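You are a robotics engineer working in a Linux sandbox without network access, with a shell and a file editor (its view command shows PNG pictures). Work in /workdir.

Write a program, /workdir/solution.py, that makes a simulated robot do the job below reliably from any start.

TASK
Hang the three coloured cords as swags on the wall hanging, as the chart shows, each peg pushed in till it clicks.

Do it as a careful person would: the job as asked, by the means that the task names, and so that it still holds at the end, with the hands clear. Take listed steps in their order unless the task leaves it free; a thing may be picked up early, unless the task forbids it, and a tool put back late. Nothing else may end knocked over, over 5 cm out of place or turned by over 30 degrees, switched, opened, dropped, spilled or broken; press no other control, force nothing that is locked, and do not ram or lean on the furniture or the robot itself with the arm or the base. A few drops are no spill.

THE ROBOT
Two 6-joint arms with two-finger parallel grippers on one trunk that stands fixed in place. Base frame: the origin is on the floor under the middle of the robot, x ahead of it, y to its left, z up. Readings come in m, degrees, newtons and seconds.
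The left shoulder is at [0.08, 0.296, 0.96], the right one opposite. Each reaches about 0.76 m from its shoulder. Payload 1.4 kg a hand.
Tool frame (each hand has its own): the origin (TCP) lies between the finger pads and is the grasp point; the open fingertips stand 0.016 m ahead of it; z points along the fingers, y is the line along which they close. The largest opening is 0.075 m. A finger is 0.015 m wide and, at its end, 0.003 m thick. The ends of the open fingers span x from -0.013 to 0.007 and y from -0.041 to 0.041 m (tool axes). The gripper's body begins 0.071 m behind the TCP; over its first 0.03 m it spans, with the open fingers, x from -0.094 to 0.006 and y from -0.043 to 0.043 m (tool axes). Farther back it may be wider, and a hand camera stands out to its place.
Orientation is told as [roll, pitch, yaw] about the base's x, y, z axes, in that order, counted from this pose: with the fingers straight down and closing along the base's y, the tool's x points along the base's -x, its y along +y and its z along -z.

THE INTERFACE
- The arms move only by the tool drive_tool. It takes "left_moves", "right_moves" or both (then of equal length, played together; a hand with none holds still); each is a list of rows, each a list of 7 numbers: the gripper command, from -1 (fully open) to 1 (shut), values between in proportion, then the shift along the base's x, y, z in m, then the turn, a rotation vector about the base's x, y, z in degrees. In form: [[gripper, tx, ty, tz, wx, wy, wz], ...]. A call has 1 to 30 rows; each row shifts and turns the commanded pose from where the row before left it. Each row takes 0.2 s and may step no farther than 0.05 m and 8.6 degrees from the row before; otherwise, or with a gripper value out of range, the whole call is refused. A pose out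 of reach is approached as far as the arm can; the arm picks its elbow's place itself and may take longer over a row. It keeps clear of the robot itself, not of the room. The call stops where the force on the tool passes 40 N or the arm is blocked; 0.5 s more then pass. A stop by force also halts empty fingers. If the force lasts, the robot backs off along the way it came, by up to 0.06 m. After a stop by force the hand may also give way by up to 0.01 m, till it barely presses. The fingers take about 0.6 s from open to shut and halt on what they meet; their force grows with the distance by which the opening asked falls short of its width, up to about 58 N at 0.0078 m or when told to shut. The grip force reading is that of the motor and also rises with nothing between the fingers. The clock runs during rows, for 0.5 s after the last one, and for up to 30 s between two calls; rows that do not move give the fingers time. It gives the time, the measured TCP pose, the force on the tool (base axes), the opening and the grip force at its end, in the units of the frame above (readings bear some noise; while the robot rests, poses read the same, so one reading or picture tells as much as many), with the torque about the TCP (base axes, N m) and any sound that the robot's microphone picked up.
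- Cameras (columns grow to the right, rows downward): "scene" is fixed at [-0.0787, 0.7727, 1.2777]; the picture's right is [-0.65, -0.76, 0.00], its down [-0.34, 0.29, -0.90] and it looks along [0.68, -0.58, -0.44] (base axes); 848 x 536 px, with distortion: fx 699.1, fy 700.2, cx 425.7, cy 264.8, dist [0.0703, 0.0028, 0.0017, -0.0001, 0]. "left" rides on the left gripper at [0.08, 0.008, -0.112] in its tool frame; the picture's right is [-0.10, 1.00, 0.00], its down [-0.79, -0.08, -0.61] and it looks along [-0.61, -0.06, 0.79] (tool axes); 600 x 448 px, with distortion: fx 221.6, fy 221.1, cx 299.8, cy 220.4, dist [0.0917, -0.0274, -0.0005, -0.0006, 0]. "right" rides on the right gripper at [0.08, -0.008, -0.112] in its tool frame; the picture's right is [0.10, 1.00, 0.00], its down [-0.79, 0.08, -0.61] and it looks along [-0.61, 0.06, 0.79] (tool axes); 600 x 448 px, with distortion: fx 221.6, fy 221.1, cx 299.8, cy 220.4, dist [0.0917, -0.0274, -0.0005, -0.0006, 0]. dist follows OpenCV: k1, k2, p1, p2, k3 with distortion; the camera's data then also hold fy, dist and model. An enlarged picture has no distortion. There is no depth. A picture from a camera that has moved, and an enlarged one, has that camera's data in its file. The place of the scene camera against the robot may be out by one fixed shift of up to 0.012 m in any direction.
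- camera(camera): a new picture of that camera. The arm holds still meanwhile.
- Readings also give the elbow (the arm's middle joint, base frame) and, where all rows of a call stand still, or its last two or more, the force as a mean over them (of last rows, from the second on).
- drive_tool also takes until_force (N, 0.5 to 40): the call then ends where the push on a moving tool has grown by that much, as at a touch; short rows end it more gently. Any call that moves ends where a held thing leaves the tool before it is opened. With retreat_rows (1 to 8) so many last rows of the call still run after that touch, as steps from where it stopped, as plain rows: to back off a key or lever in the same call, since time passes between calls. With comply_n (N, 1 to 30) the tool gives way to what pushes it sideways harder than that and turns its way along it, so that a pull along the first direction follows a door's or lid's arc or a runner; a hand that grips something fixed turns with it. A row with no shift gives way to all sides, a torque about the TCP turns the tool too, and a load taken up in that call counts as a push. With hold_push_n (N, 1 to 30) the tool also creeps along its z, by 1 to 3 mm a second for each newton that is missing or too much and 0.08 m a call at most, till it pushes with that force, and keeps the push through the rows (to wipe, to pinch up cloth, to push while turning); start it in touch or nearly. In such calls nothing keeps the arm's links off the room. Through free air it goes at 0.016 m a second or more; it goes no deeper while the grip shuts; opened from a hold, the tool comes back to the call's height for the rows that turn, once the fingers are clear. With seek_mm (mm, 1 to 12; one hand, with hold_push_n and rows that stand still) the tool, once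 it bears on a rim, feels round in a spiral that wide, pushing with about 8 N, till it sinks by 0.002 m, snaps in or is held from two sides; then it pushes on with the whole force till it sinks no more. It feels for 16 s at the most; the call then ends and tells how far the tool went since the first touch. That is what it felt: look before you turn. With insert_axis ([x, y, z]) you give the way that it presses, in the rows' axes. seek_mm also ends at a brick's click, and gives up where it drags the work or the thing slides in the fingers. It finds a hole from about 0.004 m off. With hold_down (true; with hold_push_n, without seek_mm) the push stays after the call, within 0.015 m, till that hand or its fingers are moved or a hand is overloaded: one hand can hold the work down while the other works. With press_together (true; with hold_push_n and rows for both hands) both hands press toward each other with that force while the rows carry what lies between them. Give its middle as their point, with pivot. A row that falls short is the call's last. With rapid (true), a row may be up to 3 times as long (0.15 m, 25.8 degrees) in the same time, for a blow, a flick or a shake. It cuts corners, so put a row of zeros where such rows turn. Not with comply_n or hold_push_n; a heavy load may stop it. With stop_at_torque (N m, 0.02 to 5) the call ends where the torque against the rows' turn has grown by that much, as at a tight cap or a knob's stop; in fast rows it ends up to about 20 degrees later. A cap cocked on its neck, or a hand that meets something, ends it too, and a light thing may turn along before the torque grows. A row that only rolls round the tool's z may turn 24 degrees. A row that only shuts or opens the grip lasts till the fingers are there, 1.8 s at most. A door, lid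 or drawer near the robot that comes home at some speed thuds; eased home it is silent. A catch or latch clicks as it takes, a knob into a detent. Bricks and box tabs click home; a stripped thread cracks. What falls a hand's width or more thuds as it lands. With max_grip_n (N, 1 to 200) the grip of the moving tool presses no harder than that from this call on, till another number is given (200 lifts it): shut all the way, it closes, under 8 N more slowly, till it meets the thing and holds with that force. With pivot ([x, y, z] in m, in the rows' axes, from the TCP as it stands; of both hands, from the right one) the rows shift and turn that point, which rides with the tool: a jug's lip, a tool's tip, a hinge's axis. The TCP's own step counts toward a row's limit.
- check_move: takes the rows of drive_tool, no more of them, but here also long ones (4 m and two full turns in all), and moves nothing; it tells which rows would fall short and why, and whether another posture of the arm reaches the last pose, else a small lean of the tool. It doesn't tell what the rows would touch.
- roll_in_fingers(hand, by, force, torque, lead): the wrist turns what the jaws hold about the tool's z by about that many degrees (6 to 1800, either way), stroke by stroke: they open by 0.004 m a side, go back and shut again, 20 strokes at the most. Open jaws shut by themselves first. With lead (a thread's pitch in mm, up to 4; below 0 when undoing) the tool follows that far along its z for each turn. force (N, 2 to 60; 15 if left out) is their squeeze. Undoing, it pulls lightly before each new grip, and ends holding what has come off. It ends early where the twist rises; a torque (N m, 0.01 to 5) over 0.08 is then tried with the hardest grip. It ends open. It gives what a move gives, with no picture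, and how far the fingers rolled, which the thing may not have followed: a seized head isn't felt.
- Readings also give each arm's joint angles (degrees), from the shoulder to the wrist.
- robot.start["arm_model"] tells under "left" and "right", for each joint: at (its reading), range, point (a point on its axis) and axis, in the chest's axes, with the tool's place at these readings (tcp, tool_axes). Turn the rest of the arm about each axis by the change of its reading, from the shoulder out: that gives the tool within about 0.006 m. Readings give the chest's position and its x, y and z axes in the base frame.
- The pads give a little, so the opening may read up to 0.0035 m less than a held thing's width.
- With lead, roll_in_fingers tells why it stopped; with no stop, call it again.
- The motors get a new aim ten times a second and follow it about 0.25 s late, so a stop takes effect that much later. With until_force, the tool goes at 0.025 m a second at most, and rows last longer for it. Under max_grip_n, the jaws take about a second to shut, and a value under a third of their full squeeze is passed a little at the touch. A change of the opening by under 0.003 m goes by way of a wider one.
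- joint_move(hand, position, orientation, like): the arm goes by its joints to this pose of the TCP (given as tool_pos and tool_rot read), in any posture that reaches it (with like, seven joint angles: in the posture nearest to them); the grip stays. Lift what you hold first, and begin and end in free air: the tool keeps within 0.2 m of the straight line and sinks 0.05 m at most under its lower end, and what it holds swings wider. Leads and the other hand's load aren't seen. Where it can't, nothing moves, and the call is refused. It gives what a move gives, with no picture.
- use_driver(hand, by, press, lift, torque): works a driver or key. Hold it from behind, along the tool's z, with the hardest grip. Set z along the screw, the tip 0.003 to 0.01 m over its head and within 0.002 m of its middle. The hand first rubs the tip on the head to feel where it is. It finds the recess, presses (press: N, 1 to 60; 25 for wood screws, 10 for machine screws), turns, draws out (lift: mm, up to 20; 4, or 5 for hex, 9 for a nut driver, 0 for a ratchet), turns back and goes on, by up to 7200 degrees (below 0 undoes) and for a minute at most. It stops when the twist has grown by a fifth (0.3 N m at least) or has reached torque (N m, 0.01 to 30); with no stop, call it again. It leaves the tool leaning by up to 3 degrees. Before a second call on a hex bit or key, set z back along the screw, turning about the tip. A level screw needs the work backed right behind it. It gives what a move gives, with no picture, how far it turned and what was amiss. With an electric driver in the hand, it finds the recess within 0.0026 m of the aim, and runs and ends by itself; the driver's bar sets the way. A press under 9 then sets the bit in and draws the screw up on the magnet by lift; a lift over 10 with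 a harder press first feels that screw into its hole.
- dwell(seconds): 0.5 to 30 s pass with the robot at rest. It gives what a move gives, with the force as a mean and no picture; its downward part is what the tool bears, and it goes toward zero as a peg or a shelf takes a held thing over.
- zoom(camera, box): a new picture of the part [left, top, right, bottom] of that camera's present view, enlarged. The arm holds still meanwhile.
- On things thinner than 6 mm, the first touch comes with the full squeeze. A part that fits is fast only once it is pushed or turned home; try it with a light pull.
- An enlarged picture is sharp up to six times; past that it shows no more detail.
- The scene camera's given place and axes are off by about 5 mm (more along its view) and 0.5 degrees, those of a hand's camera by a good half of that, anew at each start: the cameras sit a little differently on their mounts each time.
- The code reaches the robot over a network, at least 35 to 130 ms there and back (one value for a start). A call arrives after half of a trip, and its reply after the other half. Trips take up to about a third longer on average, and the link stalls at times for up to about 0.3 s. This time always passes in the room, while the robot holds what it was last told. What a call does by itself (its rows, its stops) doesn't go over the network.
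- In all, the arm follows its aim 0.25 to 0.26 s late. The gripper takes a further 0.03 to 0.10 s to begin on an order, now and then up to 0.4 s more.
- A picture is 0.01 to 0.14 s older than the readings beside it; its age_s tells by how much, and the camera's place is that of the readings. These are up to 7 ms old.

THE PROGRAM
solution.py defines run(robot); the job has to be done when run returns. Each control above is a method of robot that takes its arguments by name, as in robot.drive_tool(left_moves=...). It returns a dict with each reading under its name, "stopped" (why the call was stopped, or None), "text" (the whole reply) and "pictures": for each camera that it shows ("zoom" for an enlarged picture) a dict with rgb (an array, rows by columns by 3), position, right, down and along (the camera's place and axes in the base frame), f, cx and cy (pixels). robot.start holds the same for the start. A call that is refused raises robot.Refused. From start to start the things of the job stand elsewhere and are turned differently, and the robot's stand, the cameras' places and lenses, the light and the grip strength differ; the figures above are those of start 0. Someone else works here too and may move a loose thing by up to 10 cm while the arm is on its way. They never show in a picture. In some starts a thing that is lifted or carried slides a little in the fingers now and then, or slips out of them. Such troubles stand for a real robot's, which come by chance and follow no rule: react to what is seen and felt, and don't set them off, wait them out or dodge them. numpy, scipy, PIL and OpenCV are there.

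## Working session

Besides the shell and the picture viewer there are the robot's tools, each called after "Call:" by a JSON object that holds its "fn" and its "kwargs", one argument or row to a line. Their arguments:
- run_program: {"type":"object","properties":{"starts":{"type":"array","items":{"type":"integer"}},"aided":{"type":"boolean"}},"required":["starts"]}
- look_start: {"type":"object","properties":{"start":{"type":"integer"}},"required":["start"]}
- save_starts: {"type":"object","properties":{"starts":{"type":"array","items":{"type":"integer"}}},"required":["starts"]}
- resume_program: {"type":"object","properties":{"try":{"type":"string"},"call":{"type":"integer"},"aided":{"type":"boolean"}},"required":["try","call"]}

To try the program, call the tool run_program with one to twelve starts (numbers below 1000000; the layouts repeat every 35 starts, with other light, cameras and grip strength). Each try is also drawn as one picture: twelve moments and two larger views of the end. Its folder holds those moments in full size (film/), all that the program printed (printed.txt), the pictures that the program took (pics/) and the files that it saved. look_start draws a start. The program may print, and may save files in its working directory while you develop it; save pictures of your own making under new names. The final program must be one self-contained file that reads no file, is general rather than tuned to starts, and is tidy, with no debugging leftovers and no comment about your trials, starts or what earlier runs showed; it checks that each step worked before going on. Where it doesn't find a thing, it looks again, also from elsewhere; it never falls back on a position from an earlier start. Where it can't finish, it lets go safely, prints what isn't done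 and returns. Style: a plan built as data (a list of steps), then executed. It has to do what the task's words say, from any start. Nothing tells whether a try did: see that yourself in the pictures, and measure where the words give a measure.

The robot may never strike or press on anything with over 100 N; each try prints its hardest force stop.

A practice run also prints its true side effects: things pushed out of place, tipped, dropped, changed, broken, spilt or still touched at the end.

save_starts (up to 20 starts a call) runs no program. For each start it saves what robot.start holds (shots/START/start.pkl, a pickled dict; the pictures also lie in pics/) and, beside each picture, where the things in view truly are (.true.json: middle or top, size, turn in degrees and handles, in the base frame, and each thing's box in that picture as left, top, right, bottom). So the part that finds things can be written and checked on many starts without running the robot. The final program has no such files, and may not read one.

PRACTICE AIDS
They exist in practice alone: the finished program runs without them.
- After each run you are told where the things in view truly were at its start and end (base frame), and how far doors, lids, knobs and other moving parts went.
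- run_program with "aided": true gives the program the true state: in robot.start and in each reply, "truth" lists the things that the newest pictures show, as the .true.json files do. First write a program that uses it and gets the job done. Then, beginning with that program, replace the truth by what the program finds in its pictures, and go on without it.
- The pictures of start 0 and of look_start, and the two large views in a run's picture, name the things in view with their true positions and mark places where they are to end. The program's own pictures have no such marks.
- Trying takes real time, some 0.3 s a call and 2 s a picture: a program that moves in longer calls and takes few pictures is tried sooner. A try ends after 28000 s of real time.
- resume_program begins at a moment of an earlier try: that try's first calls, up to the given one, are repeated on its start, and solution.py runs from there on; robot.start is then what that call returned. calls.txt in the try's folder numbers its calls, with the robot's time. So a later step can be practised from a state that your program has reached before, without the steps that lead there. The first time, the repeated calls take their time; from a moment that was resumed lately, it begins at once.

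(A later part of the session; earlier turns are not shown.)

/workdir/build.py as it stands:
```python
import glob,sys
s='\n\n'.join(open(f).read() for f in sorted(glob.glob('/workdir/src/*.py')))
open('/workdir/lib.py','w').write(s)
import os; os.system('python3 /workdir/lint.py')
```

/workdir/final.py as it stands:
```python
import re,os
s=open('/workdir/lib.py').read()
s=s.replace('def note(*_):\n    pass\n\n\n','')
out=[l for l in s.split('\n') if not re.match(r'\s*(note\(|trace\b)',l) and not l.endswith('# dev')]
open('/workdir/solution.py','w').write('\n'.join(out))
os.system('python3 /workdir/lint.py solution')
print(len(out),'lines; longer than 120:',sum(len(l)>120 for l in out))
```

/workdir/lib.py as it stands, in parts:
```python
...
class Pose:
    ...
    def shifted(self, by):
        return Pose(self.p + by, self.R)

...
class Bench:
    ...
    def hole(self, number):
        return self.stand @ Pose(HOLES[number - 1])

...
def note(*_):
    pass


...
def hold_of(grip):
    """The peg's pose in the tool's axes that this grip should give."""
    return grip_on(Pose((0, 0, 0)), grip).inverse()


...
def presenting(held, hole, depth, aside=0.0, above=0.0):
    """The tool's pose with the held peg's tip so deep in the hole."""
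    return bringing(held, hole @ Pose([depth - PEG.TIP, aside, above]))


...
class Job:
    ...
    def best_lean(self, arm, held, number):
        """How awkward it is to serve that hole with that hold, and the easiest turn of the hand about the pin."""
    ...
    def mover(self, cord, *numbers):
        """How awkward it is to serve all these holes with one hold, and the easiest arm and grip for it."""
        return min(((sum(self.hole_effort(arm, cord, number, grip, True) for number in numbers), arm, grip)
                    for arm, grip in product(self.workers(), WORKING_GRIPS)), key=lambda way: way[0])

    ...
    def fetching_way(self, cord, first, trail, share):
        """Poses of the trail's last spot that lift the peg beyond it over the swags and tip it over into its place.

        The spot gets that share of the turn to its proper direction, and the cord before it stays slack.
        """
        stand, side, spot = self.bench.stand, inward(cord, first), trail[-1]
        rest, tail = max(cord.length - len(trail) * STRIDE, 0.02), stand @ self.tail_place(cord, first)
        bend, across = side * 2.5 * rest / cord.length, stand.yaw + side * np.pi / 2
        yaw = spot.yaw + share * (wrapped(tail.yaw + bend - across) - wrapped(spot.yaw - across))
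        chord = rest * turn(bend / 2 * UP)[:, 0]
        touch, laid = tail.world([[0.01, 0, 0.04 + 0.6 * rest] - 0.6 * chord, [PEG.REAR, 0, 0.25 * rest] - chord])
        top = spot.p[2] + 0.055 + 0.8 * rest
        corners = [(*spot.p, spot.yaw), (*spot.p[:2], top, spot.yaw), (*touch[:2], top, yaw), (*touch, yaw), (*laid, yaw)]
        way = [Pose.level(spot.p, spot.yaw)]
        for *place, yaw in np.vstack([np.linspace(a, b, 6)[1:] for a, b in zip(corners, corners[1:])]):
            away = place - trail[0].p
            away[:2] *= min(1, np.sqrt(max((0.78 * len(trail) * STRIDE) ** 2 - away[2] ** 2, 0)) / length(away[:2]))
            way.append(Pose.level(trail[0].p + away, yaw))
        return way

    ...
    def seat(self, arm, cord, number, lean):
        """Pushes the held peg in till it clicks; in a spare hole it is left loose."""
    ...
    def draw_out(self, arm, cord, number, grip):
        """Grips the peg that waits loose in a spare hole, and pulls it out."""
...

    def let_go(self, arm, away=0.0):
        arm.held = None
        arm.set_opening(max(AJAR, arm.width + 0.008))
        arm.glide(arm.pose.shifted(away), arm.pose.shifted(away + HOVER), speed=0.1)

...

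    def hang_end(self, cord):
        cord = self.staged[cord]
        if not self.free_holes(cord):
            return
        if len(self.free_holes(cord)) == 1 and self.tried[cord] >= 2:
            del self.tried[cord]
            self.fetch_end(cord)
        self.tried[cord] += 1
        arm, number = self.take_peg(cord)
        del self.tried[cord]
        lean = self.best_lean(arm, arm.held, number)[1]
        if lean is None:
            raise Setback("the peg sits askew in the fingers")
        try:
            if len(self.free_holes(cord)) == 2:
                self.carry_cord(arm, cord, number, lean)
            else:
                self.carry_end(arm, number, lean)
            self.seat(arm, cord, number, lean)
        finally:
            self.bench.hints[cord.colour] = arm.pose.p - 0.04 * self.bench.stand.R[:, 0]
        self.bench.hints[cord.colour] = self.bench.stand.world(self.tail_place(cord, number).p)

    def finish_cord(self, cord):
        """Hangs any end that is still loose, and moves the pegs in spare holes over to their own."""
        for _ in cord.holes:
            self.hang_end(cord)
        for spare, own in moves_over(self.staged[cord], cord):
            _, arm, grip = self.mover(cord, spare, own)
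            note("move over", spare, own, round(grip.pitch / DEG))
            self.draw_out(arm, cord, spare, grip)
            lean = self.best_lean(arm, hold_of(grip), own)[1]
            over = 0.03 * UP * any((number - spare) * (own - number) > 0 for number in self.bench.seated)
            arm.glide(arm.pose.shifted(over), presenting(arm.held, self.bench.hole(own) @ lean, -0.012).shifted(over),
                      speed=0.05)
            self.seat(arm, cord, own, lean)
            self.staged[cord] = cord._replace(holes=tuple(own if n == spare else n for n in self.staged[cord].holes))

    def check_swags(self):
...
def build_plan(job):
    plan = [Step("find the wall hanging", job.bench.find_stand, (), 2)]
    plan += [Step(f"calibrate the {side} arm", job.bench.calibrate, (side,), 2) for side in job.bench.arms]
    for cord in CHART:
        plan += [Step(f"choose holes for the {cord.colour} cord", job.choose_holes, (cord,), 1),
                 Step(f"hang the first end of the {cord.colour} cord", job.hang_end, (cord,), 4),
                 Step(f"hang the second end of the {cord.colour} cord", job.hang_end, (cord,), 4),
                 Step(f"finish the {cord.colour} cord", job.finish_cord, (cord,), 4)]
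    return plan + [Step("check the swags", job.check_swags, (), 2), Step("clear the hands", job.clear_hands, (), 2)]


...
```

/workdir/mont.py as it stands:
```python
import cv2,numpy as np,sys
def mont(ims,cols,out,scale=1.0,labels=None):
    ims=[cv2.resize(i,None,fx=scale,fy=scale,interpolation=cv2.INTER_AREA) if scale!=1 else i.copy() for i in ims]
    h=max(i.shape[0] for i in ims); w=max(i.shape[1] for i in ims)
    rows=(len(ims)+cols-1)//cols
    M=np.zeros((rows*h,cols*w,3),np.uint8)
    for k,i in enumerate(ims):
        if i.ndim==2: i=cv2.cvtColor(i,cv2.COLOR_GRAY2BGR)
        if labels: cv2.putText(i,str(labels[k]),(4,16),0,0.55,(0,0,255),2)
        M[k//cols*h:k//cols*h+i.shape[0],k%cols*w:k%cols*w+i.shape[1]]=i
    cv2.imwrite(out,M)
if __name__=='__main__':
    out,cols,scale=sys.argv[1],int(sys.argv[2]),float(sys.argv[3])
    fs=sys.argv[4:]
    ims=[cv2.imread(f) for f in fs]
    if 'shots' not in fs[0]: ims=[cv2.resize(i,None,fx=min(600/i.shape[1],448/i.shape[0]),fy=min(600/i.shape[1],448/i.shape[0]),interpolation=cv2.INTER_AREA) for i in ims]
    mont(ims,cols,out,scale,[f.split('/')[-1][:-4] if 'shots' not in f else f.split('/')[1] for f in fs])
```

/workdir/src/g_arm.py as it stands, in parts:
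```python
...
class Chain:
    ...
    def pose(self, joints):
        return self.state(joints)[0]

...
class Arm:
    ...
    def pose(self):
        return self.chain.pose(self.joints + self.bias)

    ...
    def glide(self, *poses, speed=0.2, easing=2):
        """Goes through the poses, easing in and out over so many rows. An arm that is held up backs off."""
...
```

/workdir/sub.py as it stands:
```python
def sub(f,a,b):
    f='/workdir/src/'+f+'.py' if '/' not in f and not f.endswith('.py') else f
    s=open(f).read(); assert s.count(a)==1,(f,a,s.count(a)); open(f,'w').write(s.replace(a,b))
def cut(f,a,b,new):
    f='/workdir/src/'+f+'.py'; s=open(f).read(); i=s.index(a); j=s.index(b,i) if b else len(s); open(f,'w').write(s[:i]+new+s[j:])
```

View /workdir/v/ends.png

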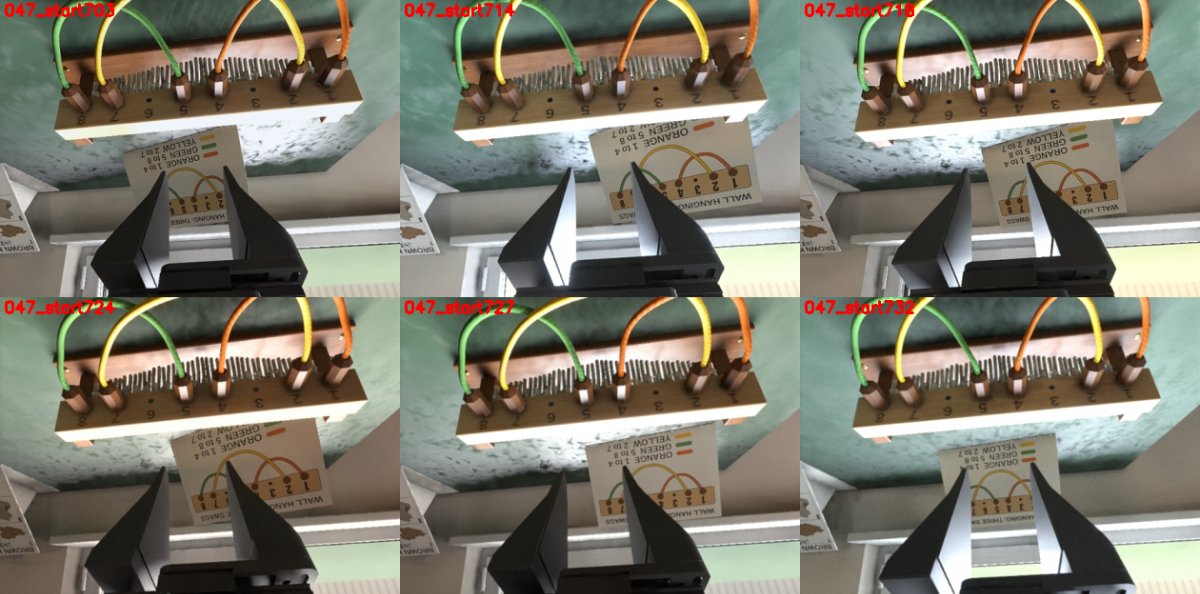

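```bash
cd /workdir && python3 - <<'E'
from sub import *
sub('i_job','job.finish_cord, (cord,), 4)','job.finish_cord, (cord,), 6)')
sub('i_job','job.check_swags, (), 2)','job.check_swags, (), 4)')
sub('i_job','''        corners = [(*spot.p, spot.yaw), (*spot.p[:2], top, spot.yaw), (*touch[:2], top, yaw), (*touch, yaw), (*laid, yaw)]
''','''        corners = [(*spot.p, spot.yaw), (*spot.p[:2], top, spot.yaw),
                   (*touch[:2], top, yaw), (*touch, yaw), (*laid, yaw)]
''')
sub('i_job','''    def hang_end(self, cord):
''','''    def hang_end(self, cord):
        """Takes a loose peg to its hole. A second end that twice could not be taken is first laid out anew."""
''')
E
python3 build.py; python3 final.py; wc -l solution.py; awk 'length>120' solution.py | head; python3 -m pyflakes solution.py 2>&1 | head; grep -n "note(\|open(\|truth\|# dev" solution.py; python3 -c "import solution"; sed -n '/def fetch_end/,/# ---- carrying/p' solution.py; head -14 solution.py; cp solution.py cand_048.py; cp -r src src_048; df -h /workdir | tail -1
```

```text
1836 lines; longer than 120: 0
1835 solution.py
python3.13: No module named pyflakes
    def fetch_end(self, cord):
        """Takes a half-hung cord near its loose end, which may dangle anywhere, and lays that on the table."""
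        first = sum(cord.holes) - self.free_holes(cord)[0]
        trail = self.bench.follow_from(first, cord.length, inward(cord, first))
        fetches = []
        for count, share in product(range(len(trail) - 2, round(0.45 * cord.length / STRIDE), -2), (1, 0.6, 0.2)):
            spots = self.fetching_way(cord, first, trail[:count], share)
            cost = 0.15 * (len(trail) - count) + (trail[count - 1].dip / (35 * DEG)) ** 4 + 3 * (1 - share)
            for arm, grip in product(self.workers(), SHIFTING_GRIPS):
                way = [grip_on(spot, grip) for spot in spots]
                effort = cost + self.effort(arm, way[0]) + 3 * np.sin(grip.about) ** 2
                if np.isfinite(effort):
                    fetches.append((effort + self.effort(arm, way[-1]), arm, way))
        for effort, arm, way in sorted(fetches, key=lambda fetch: fetch[0]):
            if np.isfinite(effort) and self.bench.clearance(*way) > 0.005 and arm.reaches(*way):
                self.pinch(arm, cord, way[0])
                arm.glide(*way[1:-1], speed=0.06)
                arm.land(way[-1])
                self.let_go(arm)
                self.bench.hints[cord.colour] = self.bench.stand.world(self.tail_place(cord, first).p)
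                return
        raise Setback(f"the {cord.colour} cord hangs where no hand gets at it")

    # ---- carrying
"""Hangs the three coloured cords as swags on the wall hanging.

Every peg is found and gripped by the hand's camera, lined up with its hole by the
same camera, and pushed along its own axis till the microphone hears the click.
Lengths are in metres and angles in radians, unless a name says otherwise.
"""
from collections import Counter, namedtuple
from contextlib import suppress
from itertools import combinations, islice, product, takewhile

import cv2
import numpy as np
from scipy import ndimage
from scipy.optimize import least_squares
/dev/vda        252G   23G   59G  28% /
```

Call:
{"fn": "run_program", "kwargs": {
  "starts": [793,828,775,785,749,736,742,747,1095,1130]
}}

```text
start 793: the program ran to its end; ended at 437 s after 289 calls; force stops 0; side effects: none; picture: runs/048_start793/film.png
truly, at the start (base frame, m): orange swag cord middle [0.523, 0.273, 0.725]; orange cord peg middle [0.585, 0.326, 0.73], turned -80.0 degrees; orange cord peg middle [0.6, 0.244, 0.73], turned -80.0 degrees; green swag cord middle [0.607, -0.338, 0.725]; green cord peg middle [0.687, -0.323, 0.73], turned -110.0 degrees; green cord peg middle [0.658, -0.402, 0.73], turned -110.0 degrees; yellow swag cord middle [0.469, -0.236, 0.731]; yellow cord peg middle [0.576, -0.196, 0.73], turned -126.0 degrees; yellow cord peg middle [0.495, -0.305, 0.73], turned -126.0 degrees; brown kit mailer left inner wall middle [0.455, -0.643, 0.721], turned to 0.0 degrees (shut 90.0, open 0.0); brown kit mailer left front ear middle [0.373, -0.716, 0.721], turned to -0.0 degrees (shut 90.0, open 0.0); brown kit mailer left wall top middle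 [0.455, -0.675, 0.721], turned to 0.0 degrees (shut 90.0, open 0.0); bead tin middle [0.535, -0.56, 0.73], turned -90.0 degrees; brown kit mailer left outer wall middle [0.455, -0.707, 0.721], turned to -0.0 degrees (shut 90.0, open 0.0)
truly, at the end (base frame, m): orange swag cord middle [0.394, 0.05, 0.813]; orange cord peg middle [0.457, 0.114, 0.825], turned -90.0 degrees; orange cord peg middle [0.457, -0.018, 0.825], turned -90.0 degrees; green swag cord middle [0.394, -0.129, 0.811]; green cord peg middle [0.457, -0.062, 0.825], turned -90.0 degrees; green cord peg middle [0.457, -0.194, 0.825], turned -90.0 degrees; yellow swag cord middle [0.399, -0.052, 0.818]; yellow cord peg middle [0.457, 0.07, 0.825], turned -90.0 degrees; yellow cord peg middle [0.457, -0.15, 0.825], turned -90.0 degrees; brown kit mailer left inner wall middle [0.455, -0.643, 0.721], turned to 0.0 degrees (shut 90.0, open 0.0); bead tin middle [0.535, -0.56, 0.73], turned -90.0 degrees; brown kit mailer left wall top middle [0.455, -0.675, 0.721], turned to 0.0 degrees (shut 90.0, open 0.0); brown kit mailer left front ear middle [0.373, -0.716, 0.721], turned to -0.0 degrees (shut 90.0, open 0.0); brown kit mailer left outer wall middle [0.455, -0.707, 0.721], turned to -0.0 degrees (shut 90.0, open 0.0)
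truly, parts that move: brown kit mailer left inner wall turns from 90 (shut) to 0 (open) degrees: 0 at the start, 0 to 0 on the way, 0 at the end; brown kit mailer left front ear turns from 90 (shut) to 0 (open) degrees: -0 at the start, -0 to -0 on the way, -0 at the end; brown kit mailer left wall top turns from 90 (shut) to 0 (open) degrees: 0 at the start, 0 to 0 on the way, 0 at the end; brown kit mailer left outer wall turns from 90 (shut) to 0 (open) degrees: -0 at the start, -0 to -0 on the way, -0 at the end; brown kit mailer left back ear turns from 90 (shut) to 0 (open) degrees: 0 at the start, 0 to 0 on the way, 0 at the end
hang the second end of the yellow cord: the peg does not show between the fingers
All three swags hang, and every peg has clicked.

start 828: the program ran to its end; ended at 426 s after 269 calls; force stops 0; side effects: none; picture: runs/048_start828/film.png
truly, at the start (base frame, m): orange swag cord middle [0.523, 0.273, 0.725]; orange cord peg middle [0.585, 0.326, 0.73], turned -80.0 degrees; orange cord peg middle [0.6, 0.244, 0.73], turned -80.0 degrees; green swag cord middle [0.607, -0.338, 0.725]; green cord peg middle [0.687, -0.323, 0.73], turned -110.0 degrees; green cord peg middle [0.658, -0.402, 0.73], turned -110.0 degrees; yellow swag cord middle [0.469, -0.236, 0.731]; yellow cord peg middle [0.576, -0.196, 0.73], turned -126.0 degrees; yellow cord peg middle [0.495, -0.305, 0.73], turned -126.0 degrees; brown kit mailer left inner wall middle [0.455, -0.643, 0.721], turned to 0.0 degrees (shut 90.0, open 0.0); brown kit mailer left front ear middle [0.373, -0.716, 0.721], turned to -0.0 degrees (shut 90.0, open 0.0); brown kit mailer left wall top middle [0.455, -0.675, 0.721], turned to 0.0 degrees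 (shut 90.0, open 0.0); bead tin middle [0.535, -0.56, 0.73], turned -90.0 degrees; brown kit mailer left outer wall middle [0.455, -0.707, 0.721], turned to -0.0 degrees (shut 90.0, open 0.0)
truly, at the end (base frame, m): orange swag cord middle [0.393, 0.05, 0.814]; orange cord peg middle [0.457, 0.114, 0.825], turned -90.0 degrees; orange cord peg middle [0.457, -0.018, 0.825], turned -90.0 degrees; green swag cord middle [0.397, -0.13, 0.807]; green cord peg middle [0.457, -0.062, 0.825], turned -90.0 degrees; green cord peg middle [0.457, -0.194, 0.825], turned -90.0 degrees; yellow swag cord middle [0.393, -0.036, 0.822]; yellow cord peg middle [0.457, -0.15, 0.825], turned 90.0 degrees; yellow cord peg middle [0.457, 0.07, 0.825], turned -90.0 degrees; brown kit mailer left inner wall middle [0.455, -0.643, 0.721], turned to 0.0 degrees (shut 90.0, open 0.0); bead tin middle [0.535, -0.56, 0.73], turned -90.0 degrees; brown kit mailer left wall top middle [0.455, -0.675, 0.721], turned to 0.0 degrees (shut 90.0, open 0.0); brown kit mailer left front ear middle [0.373, -0.716, 0.721], turned to -0.0 degrees (shut 90.0, open 0.0); brown kit mailer left outer wall middle [0.455, -0.707, 0.721], turned to -0.0 degrees (shut 90.0, open 0.0)
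truly, parts that move: brown kit mailer left inner wall turns from 90 (shut) to 0 (open) degrees: 0 at the start, 0 to 0 on the way, 0 at the end; brown kit mailer left front ear turns from 90 (shut) to 0 (open) degrees: -0 at the start, -0 to -0 on the way, -0 at the end; brown kit mailer left wall top turns from 90 (shut) to 0 (open) degrees: 0 at the start, 0 to 0 on the way, 0 at the end; brown kit mailer left outer wall turns from 90 (shut) to 0 (open) degrees: -0 at the start, -0 to -0 on the way, -0 at the end; brown kit mailer left back ear turns from 90 (shut) to 0 (open) degrees: 0 at the start, 0 to 0 on the way, 0 at the end; brown kit mailer lid turns from 90 (shut) to 0 (open) degrees: -0 at the start, -0 to -0 on the way, -0 at the end
All three swags hang, and every peg has clicked.

start 775: the program ran to its end; ended at 391 s after 267 calls; force stops 0; side effects: none; picture: runs/048_start775/film.png
truly, at the start (base frame, m): orange swag cord middle [0.362, 0.387, 0.725]; orange cord peg middle [0.444, 0.381, 0.73], turned -125.0 degrees; orange cord peg middle [0.395, 0.312, 0.73], turned -125.0 degrees; green swag cord middle [0.57, -0.127, 0.735]; green cord peg middle [0.629, -0.118, 0.73], turned -128.0 degrees; green cord peg middle [0.577, -0.184, 0.73], turned -128.0 degrees; yellow swag cord middle [0.418, -0.323, 0.724]; yellow cord peg middle [0.471, -0.225, 0.73], turned -66.0 degrees; yellow cord peg middle [0.526, -0.349, 0.73], turned -66.0 degrees; brown kit mailer left front ear middle [0.373, -0.616, 0.721], turned to -0.0 degrees (shut 90.0, open 0.0); brown kit mailer left inner wall middle [0.455, -0.543, 0.721], turned to 0.0 degrees (shut 90.0, open 0.0); brown kit mailer left wall top middle [0.455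, -0.575, 0.721], turned to 0.0 degrees (shut 90.0, open 0.0); brown kit mailer left outer wall middle [0.455, -0.607, 0.721], turned to -0.0 degrees (shut 90.0, open 0.0); bead tin middle [0.535, -0.46, 0.73], turned -90.0 degrees; brown kit mailer front wall middle [0.372, -0.73, 0.721], turned to 0.0 degrees (shut 90.0, open 0.0); brown kit mailer left back ear middle [0.537, -0.616, 0.721], turned to 0.0 degrees (shut 90.0, open 0.0)
truly, at the end (base frame, m): orange swag cord middle [0.395, 0.15, 0.811]; orange cord peg middle [0.457, 0.214, 0.825], turned -90.0 degrees; orange cord peg middle [0.457, 0.082, 0.825], turned -90.0 degrees; green swag cord middle [0.417, -0.029, 0.825]; green cord peg middle [0.457, 0.038, 0.825], turned -90.0 degrees; green cord peg middle [0.457, -0.094, 0.825], turned -90.0 degrees; yellow swag cord middle [0.386, 0.058, 0.809]; yellow cord peg middle [0.457, 0.17, 0.825], turned -91.0 degrees; yellow cord peg middle [0.457, -0.05, 0.825], turned -90.0 degrees; brown kit mailer left front ear middle [0.373, -0.616, 0.721], turned to -0.0 degrees (shut 90.0, open 0.0); brown kit mailer left inner wall middle [0.455, -0.543, 0.721], turned to 0.0 degrees (shut 90.0, open 0.0); brown kit mailer left wall top middle [0.455, -0.575, 0.721], turned to 0.0 degrees (shut 90.0, open 0.0); brown kit mailer left outer wall middle [0.455, -0.607, 0.721], turned to -0.0 degrees (shut 90.0, open 0.0); bead tin middle [0.535, -0.46, 0.73], turned -90.0 degrees; brown kit mailer front wall middle [0.372, -0.73, 0.721], turned to 0.0 degrees (shut 90.0, open 0.0); brown kit mailer left back ear middle [0.537, -0.616, 0.721], turned to 0.0 degrees (shut 90.0, open 0.0)
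truly, parts that move: brown kit mailer left front ear turns from 90 (shut) to 0 (open) degrees: -0 at the start, -0 to -0 on the way, -0 at the end; brown kit mailer left inner wall turns from 90 (shut) to 0 (open) degrees: 0 at the start, 0 to 0 on the way, 0 at the end; brown kit mailer left wall top turns from 90 (shut) to 0 (open) degrees: 0 at the start, 0 to 0 on the way, 0 at the end; brown kit mailer left outer wall turns from 90 (shut) to 0 (open) degrees: -0 at the start, -0 to -0 on the way, -0 at the end; brown kit mailer front wall turns from 90 (shut) to 0 (open) degrees: 0 at the start, 0 to 0 on the way, 0 at the end; brown kit mailer left back ear turns from 90 (shut) to 0 (open) degrees: 0 at the start, 0 to 0 on the way, 0 at the end; brown kit mailer left lid wing turns from 90 (shut) to 0 (open) degrees: 0 at the start, 0 to 0 on the way, 0 at the end
All three swags hang, and every peg has clicked.

start 785: the program ran to its end; ended at 416 s after 283 calls; force stops 0; side effects: none; picture: runs/048_start785/film.png
truly, at the start (base frame, m): orange swag cord middle [0.515, 0.27, 0.725]; orange cord peg middle [0.577, 0.324, 0.73], turned -80.0 degrees; orange cord peg middle [0.591, 0.241, 0.73], turned -80.0 degrees; green swag cord middle [0.547, -0.221, 0.728]; green cord peg middle [0.599, -0.191, 0.73], turned -110.0 degrees; green cord peg middle [0.57, -0.27, 0.73], turned -110.0 degrees; yellow swag cord middle [0.422, -0.427, 0.724]; yellow cord peg middle [0.488, -0.338, 0.73], turned -74.0 degrees; yellow cord peg middle [0.526, -0.468, 0.73], turned -74.0 degrees; brown kit mailer left front ear middle [0.373, -0.716, 0.721], turned to -0.0 degrees (shut 90.0, open 0.0); brown kit mailer left inner wall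 middle [0.455, -0.643, 0.721], turned to 0.0 degrees (shut 90.0, open 0.0); brown kit mailer left wall top middle [0.455, -0.675, 0.721], turned to 0.0 degrees (shut 90.0, open 0.0); bead tin middle [0.535, -0.56, 0.73], turned -90.0 degrees; brown kit mailer left outer wall middle [0.455, -0.707, 0.721], turned to -0.0 degrees (shut 90.0, open 0.0)
truly, at the end (base frame, m): orange swag cord middle [0.395, 0.05, 0.811]; orange cord peg middle [0.457, 0.114, 0.825], turned -90.0 degrees; orange cord peg middle [0.457, -0.018, 0.825], turned -90.0 degrees; green cord peg middle [0.457, -0.062, 0.825], turned -90.0 degrees; green cord peg middle [0.457, -0.194, 0.825], turned -90.0 degrees; yellow swag cord middle [0.386, -0.042, 0.809]; yellow cord peg middle [0.457, 0.07, 0.825], turned -90.0 degrees; yellow cord peg middle [0.457, -0.15, 0.825], turned -90.0 degrees; brown kit mailer left inner wall middle [0.455, -0.643, 0.721], turned to 0.0 degrees (shut 90.0, open 0.0); brown kit mailer left front ear middle [0.373, -0.716, 0.721], turned to -0.0 degrees (shut 90.0, open 0.0); bead tin middle [0.535, -0.56, 0.73], turned -90.0 degrees; brown kit mailer left wall top middle [0.455, -0.675, 0.721], turned to 0.0 degrees (shut 90.0, open 0.0); brown kit mailer left outer wall middle [0.455, -0.707, 0.721], turned to -0.0 degrees (shut 90.0, open 0.0)
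truly, parts that move: brown kit mailer left front ear turns from 90 (shut) to 0 (open) degrees: -0 at the start, -0 to -0 on the way, -0 at the end; brown kit mailer left inner wall turns from 90 (shut) to 0 (open) degrees: 0 at the start, 0 to 0 on the way, 0 at the end; brown kit mailer left wall top turns from 90 (shut) to 0 (open) degrees: 0 at the start, 0 to 0 on the way, 0 at the end; brown kit mailer left outer wall turns from 90 (shut) to 0 (open) degrees: -0 at the start, -0 to -0 on the way, -0 at the end; brown kit mailer left back ear turns from 90 (shut) to 0 (open) degrees: 0 at the start, 0 to 0 on the way, 0 at the end; brown kit mailer back wall turns from 90 (shut) to 0 (open) degrees: -0 at the start, -0 to -0 on the way, -0 at the end
All three swags hang, and every peg has clicked.

start 749: the program ran to its end; ended at 403 s after 267 calls; force stops 0; side effects: none; picture: runs/048_start749/film.png
truly, at the start (base frame, m): orange swag cord middle [0.408, 0.587, 0.725]; orange cord peg middle [0.487, 0.605, 0.73], turned -108.0 degrees; orange cord peg middle [0.461, 0.525, 0.73], turned -108.0 degrees; green swag cord middle [0.557, -0.09, 0.725]; green cord peg middle [0.622, -0.14, 0.73], turned -97.0 degrees; yellow swag cord middle [0.287, -0.042, 0.719]; yellow cord peg middle [0.345, 0.052, 0.73], turned -70.0 degrees; yellow cord peg middle [0.392, -0.076, 0.73], turned -70.0 degrees; brown kit mailer left front ear middle [0.373, -0.466, 0.721], turned to -0.0 degrees (shut 90.0, open 0.0); brown kit mailer left inner wall middle [0.455, -0.393, 0.721], turned to 0.0 degrees (shut 90.0, open 0.0); brown kit mailer left wall top middle [0.455, -0.425, 0.721], turned to 0.0 degrees (shut 90.0, open 0.0); brown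 kit mailer left outer wall middle [0.455, -0.457, 0.721], turned to -0.0 degrees (shut 90.0, open 0.0); brown kit mailer front wall middle [0.372, -0.58, 0.721], turned to 0.0 degrees (shut 90.0, open 0.0); bead tin middle [0.535, -0.31, 0.73], turned -90.0 degrees; brown kit mailer left back ear middle [0.537, -0.466, 0.721], turned to 0.0 degrees (shut 90.0, open 0.0); brown kit mailer middle [0.455, -0.58, 0.721], turned -90.0 degrees
truly, at the end (base frame, m): orange swag cord middle [0.395, 0.296, 0.811]; orange cord peg middle [0.457, 0.364, 0.825], turned -90.0 degrees; orange cord peg middle [0.457, 0.232, 0.825], turned -90.0 degrees; green swag cord middle [0.394, 0.121, 0.811]; green cord peg middle [0.457, 0.188, 0.825], turned -90.0 degrees; green cord peg middle [0.457, 0.056, 0.825], turned -90.0 degrees; yellow swag cord middle [0.385, 0.208, 0.812]; yellow cord peg middle [0.457, 0.32, 0.825], turned -90.0 degrees; yellow cord peg middle [0.457, 0.1, 0.825], turned -90.0 degrees; brown kit mailer left front ear middle [0.373, -0.466, 0.721], turned to -0.0 degrees (shut 90.0, open 0.0); brown kit mailer front wall middle [0.372, -0.58, 0.721], turned to 0.0 degrees (shut 90.0, open 0.0); brown kit mailer left outer wall middle [0.455, -0.457, 0.721], turned to -0.0 degrees (shut 90.0, open 0.0); brown kit mailer left wall top middle [0.455, -0.425, 0.721], turned to 0.0 degrees (shut 90.0, open 0.0); brown kit mailer left inner wall middle [0.455, -0.393, 0.721], turned to 0.0 degrees (shut 90.0, open 0.0); brown kit mailer middle [0.455, -0.58, 0.721], turned -90.0 degrees; brown kit mailer right front ear middle [0.373, -0.694, 0.721], turned to -0.0 degrees (shut 90.0, open 0.0)
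truly, parts that move: brown kit mailer left front ear turns from 90 (shut) to 0 (open) degrees: -0 at the start, -0 to -0 on the way, -0 at the end; brown kit mailer left inner wall turns from 90 (shut) to 0 (open) degrees: 0 at the start, 0 to 0 on the way, 0 at the end; brown kit mailer left wall top turns from 90 (shut) to 0 (open) degrees: 0 at the start, 0 to 0 on the way, 0 at the end; brown kit mailer left outer wall turns from 90 (shut) to 0 (open) degrees: -0 at the start, -0 to -0 on the way, -0 at the end; brown kit mailer front wall turns from 90 (shut) to 0 (open) degrees: 0 at the start, 0 to 0 on the way, 0 at the end; brown kit mailer left back ear turns from 90 (shut) to 0 (open) degrees: 0 at the start, 0 to 0 on the way, 0 at the end; brown kit mailer right front ear turns from 90 (shut) to 0 (open) degrees: -0 at the start, -0 to -0 on the way, -0 at the end; brown kit mailer left lid wing turns from 90 (shut) to 0 (open) degrees: 0 at the start, 0 to 0 on the way, 0 at the end
All three swags hang, and every peg has clicked.

start 736: the program ran to its end; ended at 380 s after 253 calls; force stops 0; side effects: none; picture: runs/048_start736/film.png
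truly, at the start (base frame, m): orange swag cord middle [0.355, 0.354, 0.725]; orange cord peg middle [0.437, 0.348, 0.73], turned -125.0 degrees; orange cord peg middle [0.389, 0.279, 0.73], turned -125.0 degrees; green swag cord middle [0.598, -0.254, 0.725]; green cord peg middle [0.646, -0.188, 0.73], turned -67.0 degrees; green cord peg middle [0.679, -0.265, 0.73], turned -67.0 degrees; yellow swag cord middle [0.278, -0.142, 0.719]; yellow cord peg middle [0.361, -0.068, 0.73], turned -86.0 degrees; yellow cord peg middle [0.37, -0.204, 0.73], turned -86.0 degrees; brown kit mailer left front ear middle [0.373, -0.566, 0.721], turned to -0.0 degrees (shut 90.0, open 0.0); brown kit mailer left inner wall middle [0.455, -0.493, 0.721], turned to 0.0 degrees (shut 90.0, open 0.0); brown kit mailer left wall top middle [0.455, -0.525, 0.721], turned to 0.0 degrees (shut 90.0, open 0.0); brown kit mailer left outer wall middle [0.455, -0.557, 0.721], turned to -0.0 degrees (shut 90.0, open 0.0); brown kit mailer front wall middle [0.372, -0.68, 0.721], turned to 0.0 degrees (shut 90.0, open 0.0); bead tin middle [0.535, -0.41, 0.73], turned -90.0 degrees; brown kit mailer left back ear middle [0.537, -0.566, 0.721], turned to 0.0 degrees (shut 90.0, open 0.0)
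truly, at the end (base frame, m): orange swag cord middle [0.394, 0.2, 0.811]; orange cord peg middle [0.457, 0.264, 0.825], turned -90.0 degrees; orange cord peg middle [0.457, 0.132, 0.825], turned -90.0 degrees; green swag cord middle [0.394, 0.02, 0.811]; green cord peg middle [0.457, 0.088, 0.825], turned -90.0 degrees; green cord peg middle [0.457, -0.044, 0.825], turned -90.0 degrees; yellow swag cord middle [0.385, 0.108, 0.811]; yellow cord peg middle [0.457, 0.22, 0.825], turned -90.0 degrees; yellow cord peg middle [0.457, 0.0, 0.825], turned -90.0 degrees; brown kit mailer left front ear middle [0.373, -0.566, 0.721], turned to -0.0 degrees (shut 90.0, open 0.0); brown kit mailer left inner wall middle [0.455, -0.493, 0.721], turned to 0.0 degrees (shut 90.0, open 0.0); brown kit mailer left wall top middle [0.455, -0.525, 0.721], turned to 0.0 degrees (shut 90.0, open 0.0); brown kit mailer left outer wall middle [0.455, -0.557, 0.721], turned to -0.0 degrees (shut 90.0, open 0.0); brown kit mailer front wall middle [0.372, -0.68, 0.721], turned to 0.0 degrees (shut 90.0, open 0.0); brown kit mailer middle [0.455, -0.68, 0.721], turned -90.0 degrees; bead tin middle [0.535, -0.41, 0.73], turned -90.0 degrees
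truly, parts that move: brown kit mailer left front ear turns from 90 (shut) to 0 (open) degrees: -0 at the start, -0 to -0 on the way, -0 at the end; brown kit mailer left inner wall turns from 90 (shut) to 0 (open) degrees: 0 at the start, 0 to 0 on the way, 0 at the end; brown kit mailer left wall top turns from 90 (shut) to 0 (open) degrees: 0 at the start, 0 to 0 on the way, 0 at the end; brown kit mailer left outer wall turns from 90 (shut) to 0 (open) degrees: -0 at the start, -0 to -0 on the way, -0 at the end; brown kit mailer front wall turns from 90 (shut) to 0 (open) degrees: 0 at the start, 0 to 0 on the way, 0 at the end; brown kit mailer left back ear turns from 90 (shut) to 0 (open) degrees: 0 at the start, 0 to 0 on the way, 0 at the end; brown kit mailer left lid wing turns from 90 (shut) to 0 (open) degrees: 0 at the start, 0 to 0 on the way, 0 at the end
All three swags hang, and every peg has clicked.

start 742: the program ran to its end; ended at 374 s after 257 calls; force stops 0; side effects: none; picture: runs/048_start742/film.png
truly, at the start (base frame, m): orange swag cord middle [0.397, 0.285, 0.725]; orange cord peg middle [0.463, 0.333, 0.73], turned -85.0 degrees; orange cord peg middle [0.47, 0.249, 0.73], turned -85.0 degrees; green swag cord middle [0.573, -0.293, 0.725]; green cord peg middle [0.65, -0.319, 0.73], turned -77.0 degrees; yellow swag cord middle [0.343, -0.358, 0.724]; yellow cord peg middle [0.45, -0.326, 0.73], turned -111.0 degrees; yellow cord peg middle [0.402, -0.453, 0.73], turned -111.0 degrees; brown kit mailer left front ear middle [0.373, -0.716, 0.721], turned to -0.0 degrees (shut 90.0, open 0.0); brown kit mailer left inner wall middle [0.455, -0.643, 0.721], turned to 0.0 degrees (shut 90.0,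 open 0.0); brown kit mailer left wall top middle [0.455, -0.675, 0.721], turned to 0.0 degrees (shut 90.0, open 0.0); brown kit mailer left outer wall middle [0.455, -0.707, 0.721], turned to -0.0 degrees (shut 90.0, open 0.0); bead tin middle [0.535, -0.56, 0.73], turned -90.0 degrees; brown kit mailer front wall middle [0.372, -0.83, 0.721], turned to 0.0 degrees (shut 90.0, open 0.0)
truly, at the end (base frame, m): orange swag cord middle [0.394, 0.05, 0.811]; orange cord peg middle [0.457, 0.114, 0.825], turned -90.0 degrees; orange cord peg middle [0.457, -0.018, 0.825], turned -90.0 degrees; green swag cord middle [0.394, -0.13, 0.811]; green cord peg middle [0.457, -0.062, 0.825], turned -90.0 degrees; green cord peg middle [0.457, -0.194, 0.825], turned -90.0 degrees; yellow swag cord middle [0.385, -0.042, 0.811]; yellow cord peg middle [0.457, 0.07, 0.825], turned -89.0 degrees; yellow cord peg middle [0.457, -0.15, 0.825], turned -90.0 degrees; brown kit mailer left inner wall middle [0.455, -0.643, 0.721], turned to 0.0 degrees (shut 90.0, open 0.0); brown kit mailer left front ear middle [0.373, -0.716, 0.721], turned to -0.0 degrees (shut 90.0, open 0.0); brown kit mailer left wall top middle [0.455, -0.675, 0.721], turned to 0.0 degrees (shut 90.0, open 0.0); bead tin middle [0.535, -0.56, 0.73], turned -90.0 degrees; brown kit mailer left outer wall middle [0.455, -0.707, 0.721], turned to -0.0 degrees (shut 90.0, open 0.0)
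truly, parts that move: brown kit mailer left front ear turns from 90 (shut) to 0 (open) degrees: -0 at the start, -0 to -0 on the way, -0 at the end; brown kit mailer left inner wall turns from 90 (shut) to 0 (open) degrees: 0 at the start, 0 to 0 on the way, 0 at the end; brown kit mailer left wall top turns from 90 (shut) to 0 (open) degrees: 0 at the start, 0 to 0 on the way, 0 at the end; brown kit mailer left outer wall turns from 90 (shut) to 0 (open) degrees: -0 at the start, -0 to -0 on the way, -0 at the end; brown kit mailer front wall turns from 90 (shut) to 0 (open) degrees: 0 at the start, 0 to 0 on the way, 0 at the end; brown kit mailer left lid wing turns from 90 (shut) to 0 (open) degrees: 0 at the start, 0 to 0 on the way, 0 at the end; brown kit mailer left back ear turns from 90 (shut) to 0 (open) degrees: 0 at the start, 0 to 0 on the way, 0 at the end
All three swags hang, and every peg has clicked.

start 747: the program ran to its end; ended at 370 s after 254 calls; force stops 0; side effects: none; picture: runs/048_start747/film.png
truly, at the start (base frame, m): orange swag cord middle [0.363, 0.427, 0.725]; orange cord peg middle [0.411, 0.493, 0.73], turned -67.0 degrees; orange cord peg middle [0.444, 0.415, 0.73], turned -67.0 degrees; green swag cord middle [0.531, -0.093, 0.725]; green cord peg middle [0.601, -0.045, 0.73], turned -91.0 degrees; green cord peg middle [0.6, -0.129, 0.73], turned -91.0 degrees; yellow swag cord middle [0.336, -0.163, 0.724]; yellow cord peg middle [0.422, -0.092, 0.73], turned -88.0 degrees; yellow cord peg middle [0.426, -0.228, 0.73], turned -88.0 degrees; brown kit mailer left front ear middle [0.373, -0.516, 0.721], turned to -0.0 degrees (shut 90.0, open 0.0); brown kit mailer left inner wall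 middle [0.455, -0.443, 0.721], turned to 0.0 degrees (shut 90.0, open 0.0); brown kit mailer left wall top middle [0.455, -0.475, 0.721], turned to 0.0 degrees (shut 90.0, open 0.0); brown kit mailer left outer wall middle [0.455, -0.507, 0.721], turned to -0.0 degrees (shut 90.0, open 0.0); brown kit mailer front wall middle [0.372, -0.63, 0.721], turned to 0.0 degrees (shut 90.0, open 0.0); bead tin middle [0.535, -0.36, 0.73], turned -90.0 degrees; brown kit mailer left back ear middle [0.537, -0.516, 0.721], turned to 0.0 degrees (shut 90.0, open 0.0)
truly, at the end (base frame, m): orange swag cord middle [0.394, 0.25, 0.811]; orange cord peg middle [0.457, 0.314, 0.825], turned -90.0 degrees; orange cord peg middle [0.457, 0.182, 0.825], turned -90.0 degrees; green swag cord middle [0.395, 0.066, 0.812]; green cord peg middle [0.457, 0.138, 0.825], turned -90.0 degrees; green cord peg middle [0.457, 0.006, 0.825], turned -90.0 degrees; yellow swag cord middle [0.385, 0.162, 0.812]; yellow cord peg middle [0.457, 0.27, 0.825], turned -90.0 degrees; yellow cord peg middle [0.457, 0.05, 0.825], turned -91.0 degrees; brown kit mailer left front ear middle [0.373, -0.516, 0.721], turned to -0.0 degrees (shut 90.0, open 0.0); brown kit mailer front wall middle [0.372, -0.63, 0.721], turned to 0.0 degrees (shut 90.0, open 0.0); brown kit mailer left wall top middle [0.455, -0.475, 0.721], turned to 0.0 degrees (shut 90.0, open 0.0); brown kit mailer left outer wall middle [0.455, -0.507, 0.721], turned to -0.0 degrees (shut 90.0, open 0.0); brown kit mailer left inner wall middle [0.455, -0.443, 0.721], turned to 0.0 degrees (shut 90.0, open 0.0); brown kit mailer middle [0.455, -0.63, 0.721], turned -90.0 degrees; brown kit mailer left back ear middle [0.537, -0.516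, 0.721], turned to 0.0 degrees (shut 90.0, open 0.0)
truly, parts that move: brown kit mailer left front ear turns from 90 (shut) to 0 (open) degrees: -0 at the start, -0 to -0 on the way, -0 at the end; brown kit mailer left inner wall turns from 90 (shut) to 0 (open) degrees: 0 at the start, 0 to 0 on the way, 0 at the end; brown kit mailer left wall top turns from 90 (shut) to 0 (open) degrees: 0 at the start, 0 to 0 on the way, 0 at the end; brown kit mailer left outer wall turns from 90 (shut) to 0 (open) degrees: -0 at the start, -0 to -0 on the way, -0 at the end; brown kit mailer front wall turns from 90 (shut) to 0 (open) degrees: 0 at the start, 0 to 0 on the way, 0 at the end; brown kit mailer left back ear turns from 90 (shut) to 0 (open) degrees: 0 at the start, 0 to 0 on the way, 0 at the end; brown kit mailer left lid wing turns from 90 (shut) to 0 (open) degrees: 0 at the start, 0 to 0 on the way, 0 at the end
All three swags hang, and every peg has clicked.

start 1095: the program ran to its end; ended at 531 s after 373 calls; force stops 0; side effects: none; picture: runs/048_start1095/film.png
truly, at the start (base frame, m): orange swag cord middle [0.124, 0.624, 0.725]; orange cord peg middle [0.094, 0.7, 0.73], turned -9.0 degrees; orange cord peg middle [0.177, 0.687, 0.73], turned -9.0 degrees; green swag cord middle [0.595, 0.215, 0.725]; green cord peg middle [0.569, 0.291, 0.73], turned -12.0 degrees; green cord peg middle [0.651, 0.273, 0.73], turned -12.0 degrees; yellow swag cord middle [0.512, 0.109, 0.724]; yellow cord peg middle [0.472, 0.213, 0.73], turned -17.0 degrees; yellow cord peg middle [0.602, 0.173, 0.73], turned -17.0 degrees; swag chart middle [0.508, 0.611, 0.822], turned -57.0 degrees; brown kit mailer left front ear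 middle [0.735, -0.136, 0.721], turned to -0.0 degrees (shut 90.0, open 0.0)
truly, at the end (base frame, m): orange swag cord middle [0.211, 0.418, 0.811]; orange cord peg middle [0.207, 0.51, 0.825], turned -45.0 degrees; orange cord peg middle [0.3, 0.416, 0.825], turned -45.0 degrees; green swag cord middle [0.333, 0.298, 0.812]; green cord peg middle [0.332, 0.385, 0.825], turned -45.0 degrees; green cord peg middle [0.425, 0.292, 0.825], turned -45.0 degrees; yellow swag cord middle [0.264, 0.351, 0.812]; yellow cord peg middle [0.238, 0.479, 0.825], turned -45.0 degrees; yellow cord peg middle [0.394, 0.323, 0.825], turned -45.0 degrees; swag chart middle [0.508, 0.611, 0.822], turned -57.0 degrees
truly, parts that move: brown kit mailer left front ear turns from 90 (shut) to 0 (open) degrees: -0 at the start, -0 to -0 on the way, -0 at the end; brown kit mailer left inner wall turns from 90 (shut) to 0 (open) degrees: 0 at the start, 0 to 0 on the way, 0 at the end; brown kit mailer left wall top turns from 90 (shut) to 0 (open) degrees: 0 at the start, 0 to 0 on the way, 0 at the end; brown kit mailer left back ear turns from 90 (shut) to 0 (open) degrees: 0 at the start, 0 to 0 on the way, 0 at the end; brown kit mailer left outer wall turns from 90 (shut) to 0 (open) degrees: -0 at the start, -0 to -0 on the way, -0 at the end
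All three swags hang, and every peg has clicked.

start 1130: the program ran to its end; ended at 892 s after 563 calls; force stops 1, the hardest at 42 N; side effects: none; picture: runs/048_start1130/film.png
truly, at the start (base frame, m): orange swag cord middle [0.124, 0.624, 0.725]; orange cord peg middle [0.094, 0.7, 0.73], turned -9.0 degrees; orange cord peg middle [0.177, 0.687, 0.73], turned -9.0 degrees; green swag cord middle [0.595, 0.215, 0.725]; green cord peg middle [0.651, 0.273, 0.73], turned -12.0 degrees; yellow swag cord middle [0.512, 0.109, 0.724]; yellow cord peg middle [0.472, 0.213, 0.73], turned -17.0 degrees; yellow cord peg middle [0.602, 0.173, 0.73], turned -17.0 degrees; brown kit mailer left front ear middle [0.735, -0.136, 0.721], turned to -0.0 degrees (shut 90.0, open 0.0)
truly, at the end (base frame, m): orange swag cord middle [0.211, 0.417, 0.813]; orange cord peg middle [0.207, 0.51, 0.825], turned -45.0 degrees; orange cord peg middle [0.3, 0.416, 0.825], turned -45.0 degrees; green swag cord middle [0.333, 0.297, 0.812]; green cord peg middle [0.332, 0.385, 0.825], turned -45.0 degrees; green cord peg middle [0.425, 0.292, 0.825], turned -45.0 degrees; yellow swag cord middle [0.262, 0.35, 0.813]; yellow cord peg middle [0.237, 0.477, 0.825], turned -45.0 degrees; yellow cord peg middle [0.393, 0.323, 0.825], turned -46.0 degrees; swag chart middle [0.508, 0.611, 0.822], turned -57.0 degrees
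truly, parts that move: brown kit mailer left front ear turns from 90 (shut) to 0 (open) degrees: -0 at the start, -0 to -0 on the way, -0 at the end; brown kit mailer left inner wall turns from 90 (shut) to 0 (open) degrees: 0 at the start, 0 to 0 on the way, 0 at the end; brown kit mailer left wall top turns from 90 (shut) to 0 (open) degrees: 0 at the start, 0 to 0 on the way, 0 at the end; brown kit mailer left back ear turns from 90 (shut) to 0 (open) degrees: 0 at the start, 0 to 0 on the way, 0 at the end; brown kit mailer left outer wall turns from 90 (shut) to 0 (open) degrees: -0 at the start, -0 to -0 on the way, -0 at the end; brown kit mailer left lid wing turns from 90 (shut) to 0 (open) degrees: 0 at the start, 0 to 0 on the way, 0 at the end
finish the yellow cord: the left arm fell short of [0.21 0.43 0.92]
finish the yellow cord: no loose yellow peg is to be seen
finish the yellow cord: no loose yellow peg is to be seen
finish the yellow cord: the fingers did not get the yellow cord
finish the yellow cord: no loose yellow peg is to be seen
finish the yellow cord: no loose yellow peg is to be seen
check the swags: the fingers did not get the yellow cord
check the swags: no loose yellow peg is to be seen
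check the swags: no loose yellow peg is to be seen
check the swags: stopped in row 17 (left hand): the force on the tool passed its limit at 42 N (the readings are from after the stop); the commanded pose is now the measured one
All three swags hang, and every peg has clicked.
```

```bash
cd /workdir && cp cand_048.py safe_048.py; ls runs/048_start1130/film; tail -22 runs/048_start1130/calls.txt | tr '\n' ';'; ls runs/048_start1130/pics/*.png | tail -6; python3 mont.py v/m.png 4 0.5 $(ls runs/048_start1130/pics/*.png | tail -4) runs/048_start1130/film/10* runs/048_start1130/film/11*
```

```text
00_0s.png
01_51s.png
02_76s.png
03_113s.png
04_143s.png
05_204s.png
06_255s.png
07_352s.png
08_440s.png
09_640s.png
10_762s.png
11_892s.png
542 843.5 s zoom;543 843.7 s zoom;544 843.9 s zoom;545 844.2 s zoom;546 844.4 s zoom;547 844.6 s zoom;548 848.2 s drive_tool;549 848.4 s zoom;550 850.6 s drive_tool;551 850.7 s zoom;552 853.0 s drive_tool;553 853.1 s zoom;554 855.6 s drive_tool;555 855.7 s zoom;556 875.6 s drive_tool;557 878.0 s drive_tool;558 879.8 s drive_tool;559 880.9 s drive_tool;560 885.8 s drive_tool;561 886.9 s drive_tool;562 888.7 s drive_tool;563 892.4 s drive_tool;runs/048_start1130/pics/596_zoom.png
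runs/048_start1130/pics/597_zoom.png
runs/048_start1130/pics/600_zoom.png
runs/048_start1130/pics/602_zoom.png
runs/048_start1130/pics/604_zoom.png
runs/048_start1130/pics/606_zoom.png
```

View /workdir/v/m.png

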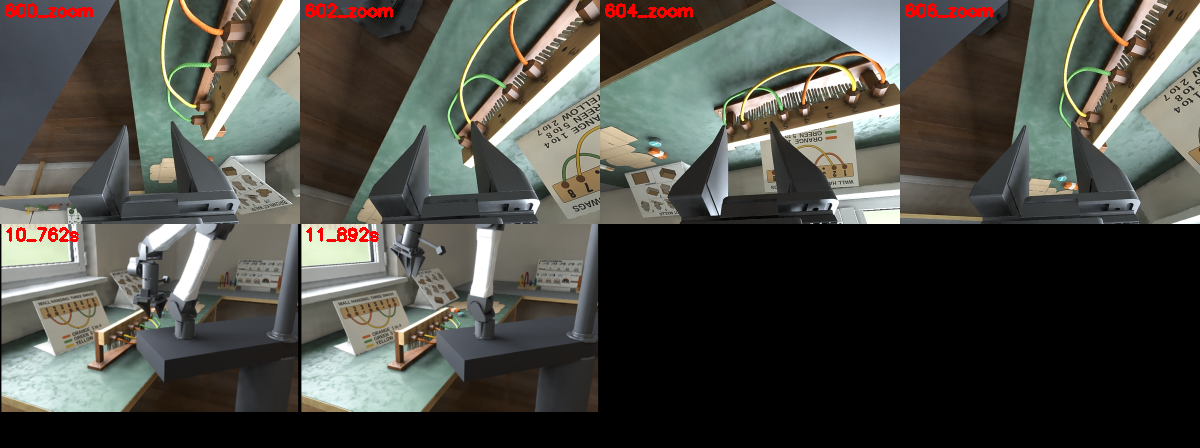

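```bash
cd /workdir && sed -n '/    def send/,/    def plan_glide/p' src/g_arm.py; python3 - <<'E'
from sub import *
sub('i_job','''            _, arm, grip = self.mover(cord, spare, own)
            note("move over", spare, own, round(grip.pitch / DEG))
            self.draw_out(arm, cord, spare, grip)
            lean = self.best_lean(arm, hold_of(grip), own)[1]
            over = 0.03 * UP * any((number - spare) * (own - number) > 0 for number in self.bench.seated)
            arm.glide(arm.pose.shifted(over), presenting(arm.held, self.bench.hole(own) @ lean, -0.012).shifted(over),
                      speed=0.05)
            self.seat(arm, cord, own, lean)
            self.staged[cord] = cord._replace(holes=tuple(own if n == spare else n for n in self.staged[cord].holes))
''','''            try:
                self.move_over(cord, spare, own)
            finally:
                if own in self.bench.seated:
                    holes = tuple(own if number == spare else number for number in self.staged[cord].holes)
                    self.staged[cord] = cord._replace(holes=holes)
''')
sub('i_job','''    def let_go(self, arm, away=0.0):''','''    def move_over(self, cord, spare, own):
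        _, arm, grip = self.mover(cord, spare, own)
        note("move over", spare, own, round(grip.pitch / DEG))
        self.draw_out(arm, cord, spare, grip)
        lean = self.best_lean(arm, hold_of(grip), own)[1]
        over = 0.03 * UP * any((number - spare) * (own - number) > 0 for number in self.bench.seated)
        arm.glide(arm.pose.shifted(over), presenting(arm.held, self.bench.hole(own) @ lean, -0.012).shifted(over),
                  speed=0.05)
        self.seat(arm, cord, own, lean)

    def let_go(self, arm, away=0.0):''')
E
```

```text
    def send(self, aims, **options):
        """Plays joint aims, one a row. Returns why the robot stopped early, or None."""
        rows, last = [], self.chain.pose(self.aim)
        grip = float(np.clip(1 - 2 * self.opening / FULL_OPENING, -1, 1))
        for aim in aims:
            pose = self.chain.pose(aim)
            step = last.step_to(pose)
            parts = int(max(length(step[:3]) / 0.049, length(step[3:]) / (8.4 * DEG))) + 1
            rows += [[grip, *(step[:3] / parts).tolist(), *(step[3:] / parts / DEG).tolist()]] * parts
            last = pose
        for first in range(0, len(rows), 30):
            reply = self.robot.drive_tool(**{self.side + "_moves": rows[first:first + 30]}, **options)
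            self._read(reply)
            if reply["stopped"] or "out of reach" in reply["text"]:
                self.aim = self.joints.copy()
                return reply["stopped"]
        self.aim = np.array(aims[-1])
        return None

    def play(self, aims):
        stopped = self.send(aims)
        if stopped:
            self.bumps += "force" in stopped
            raise Setback(stopped)

    def plan_glide(self, poses, speed=0.2):
```

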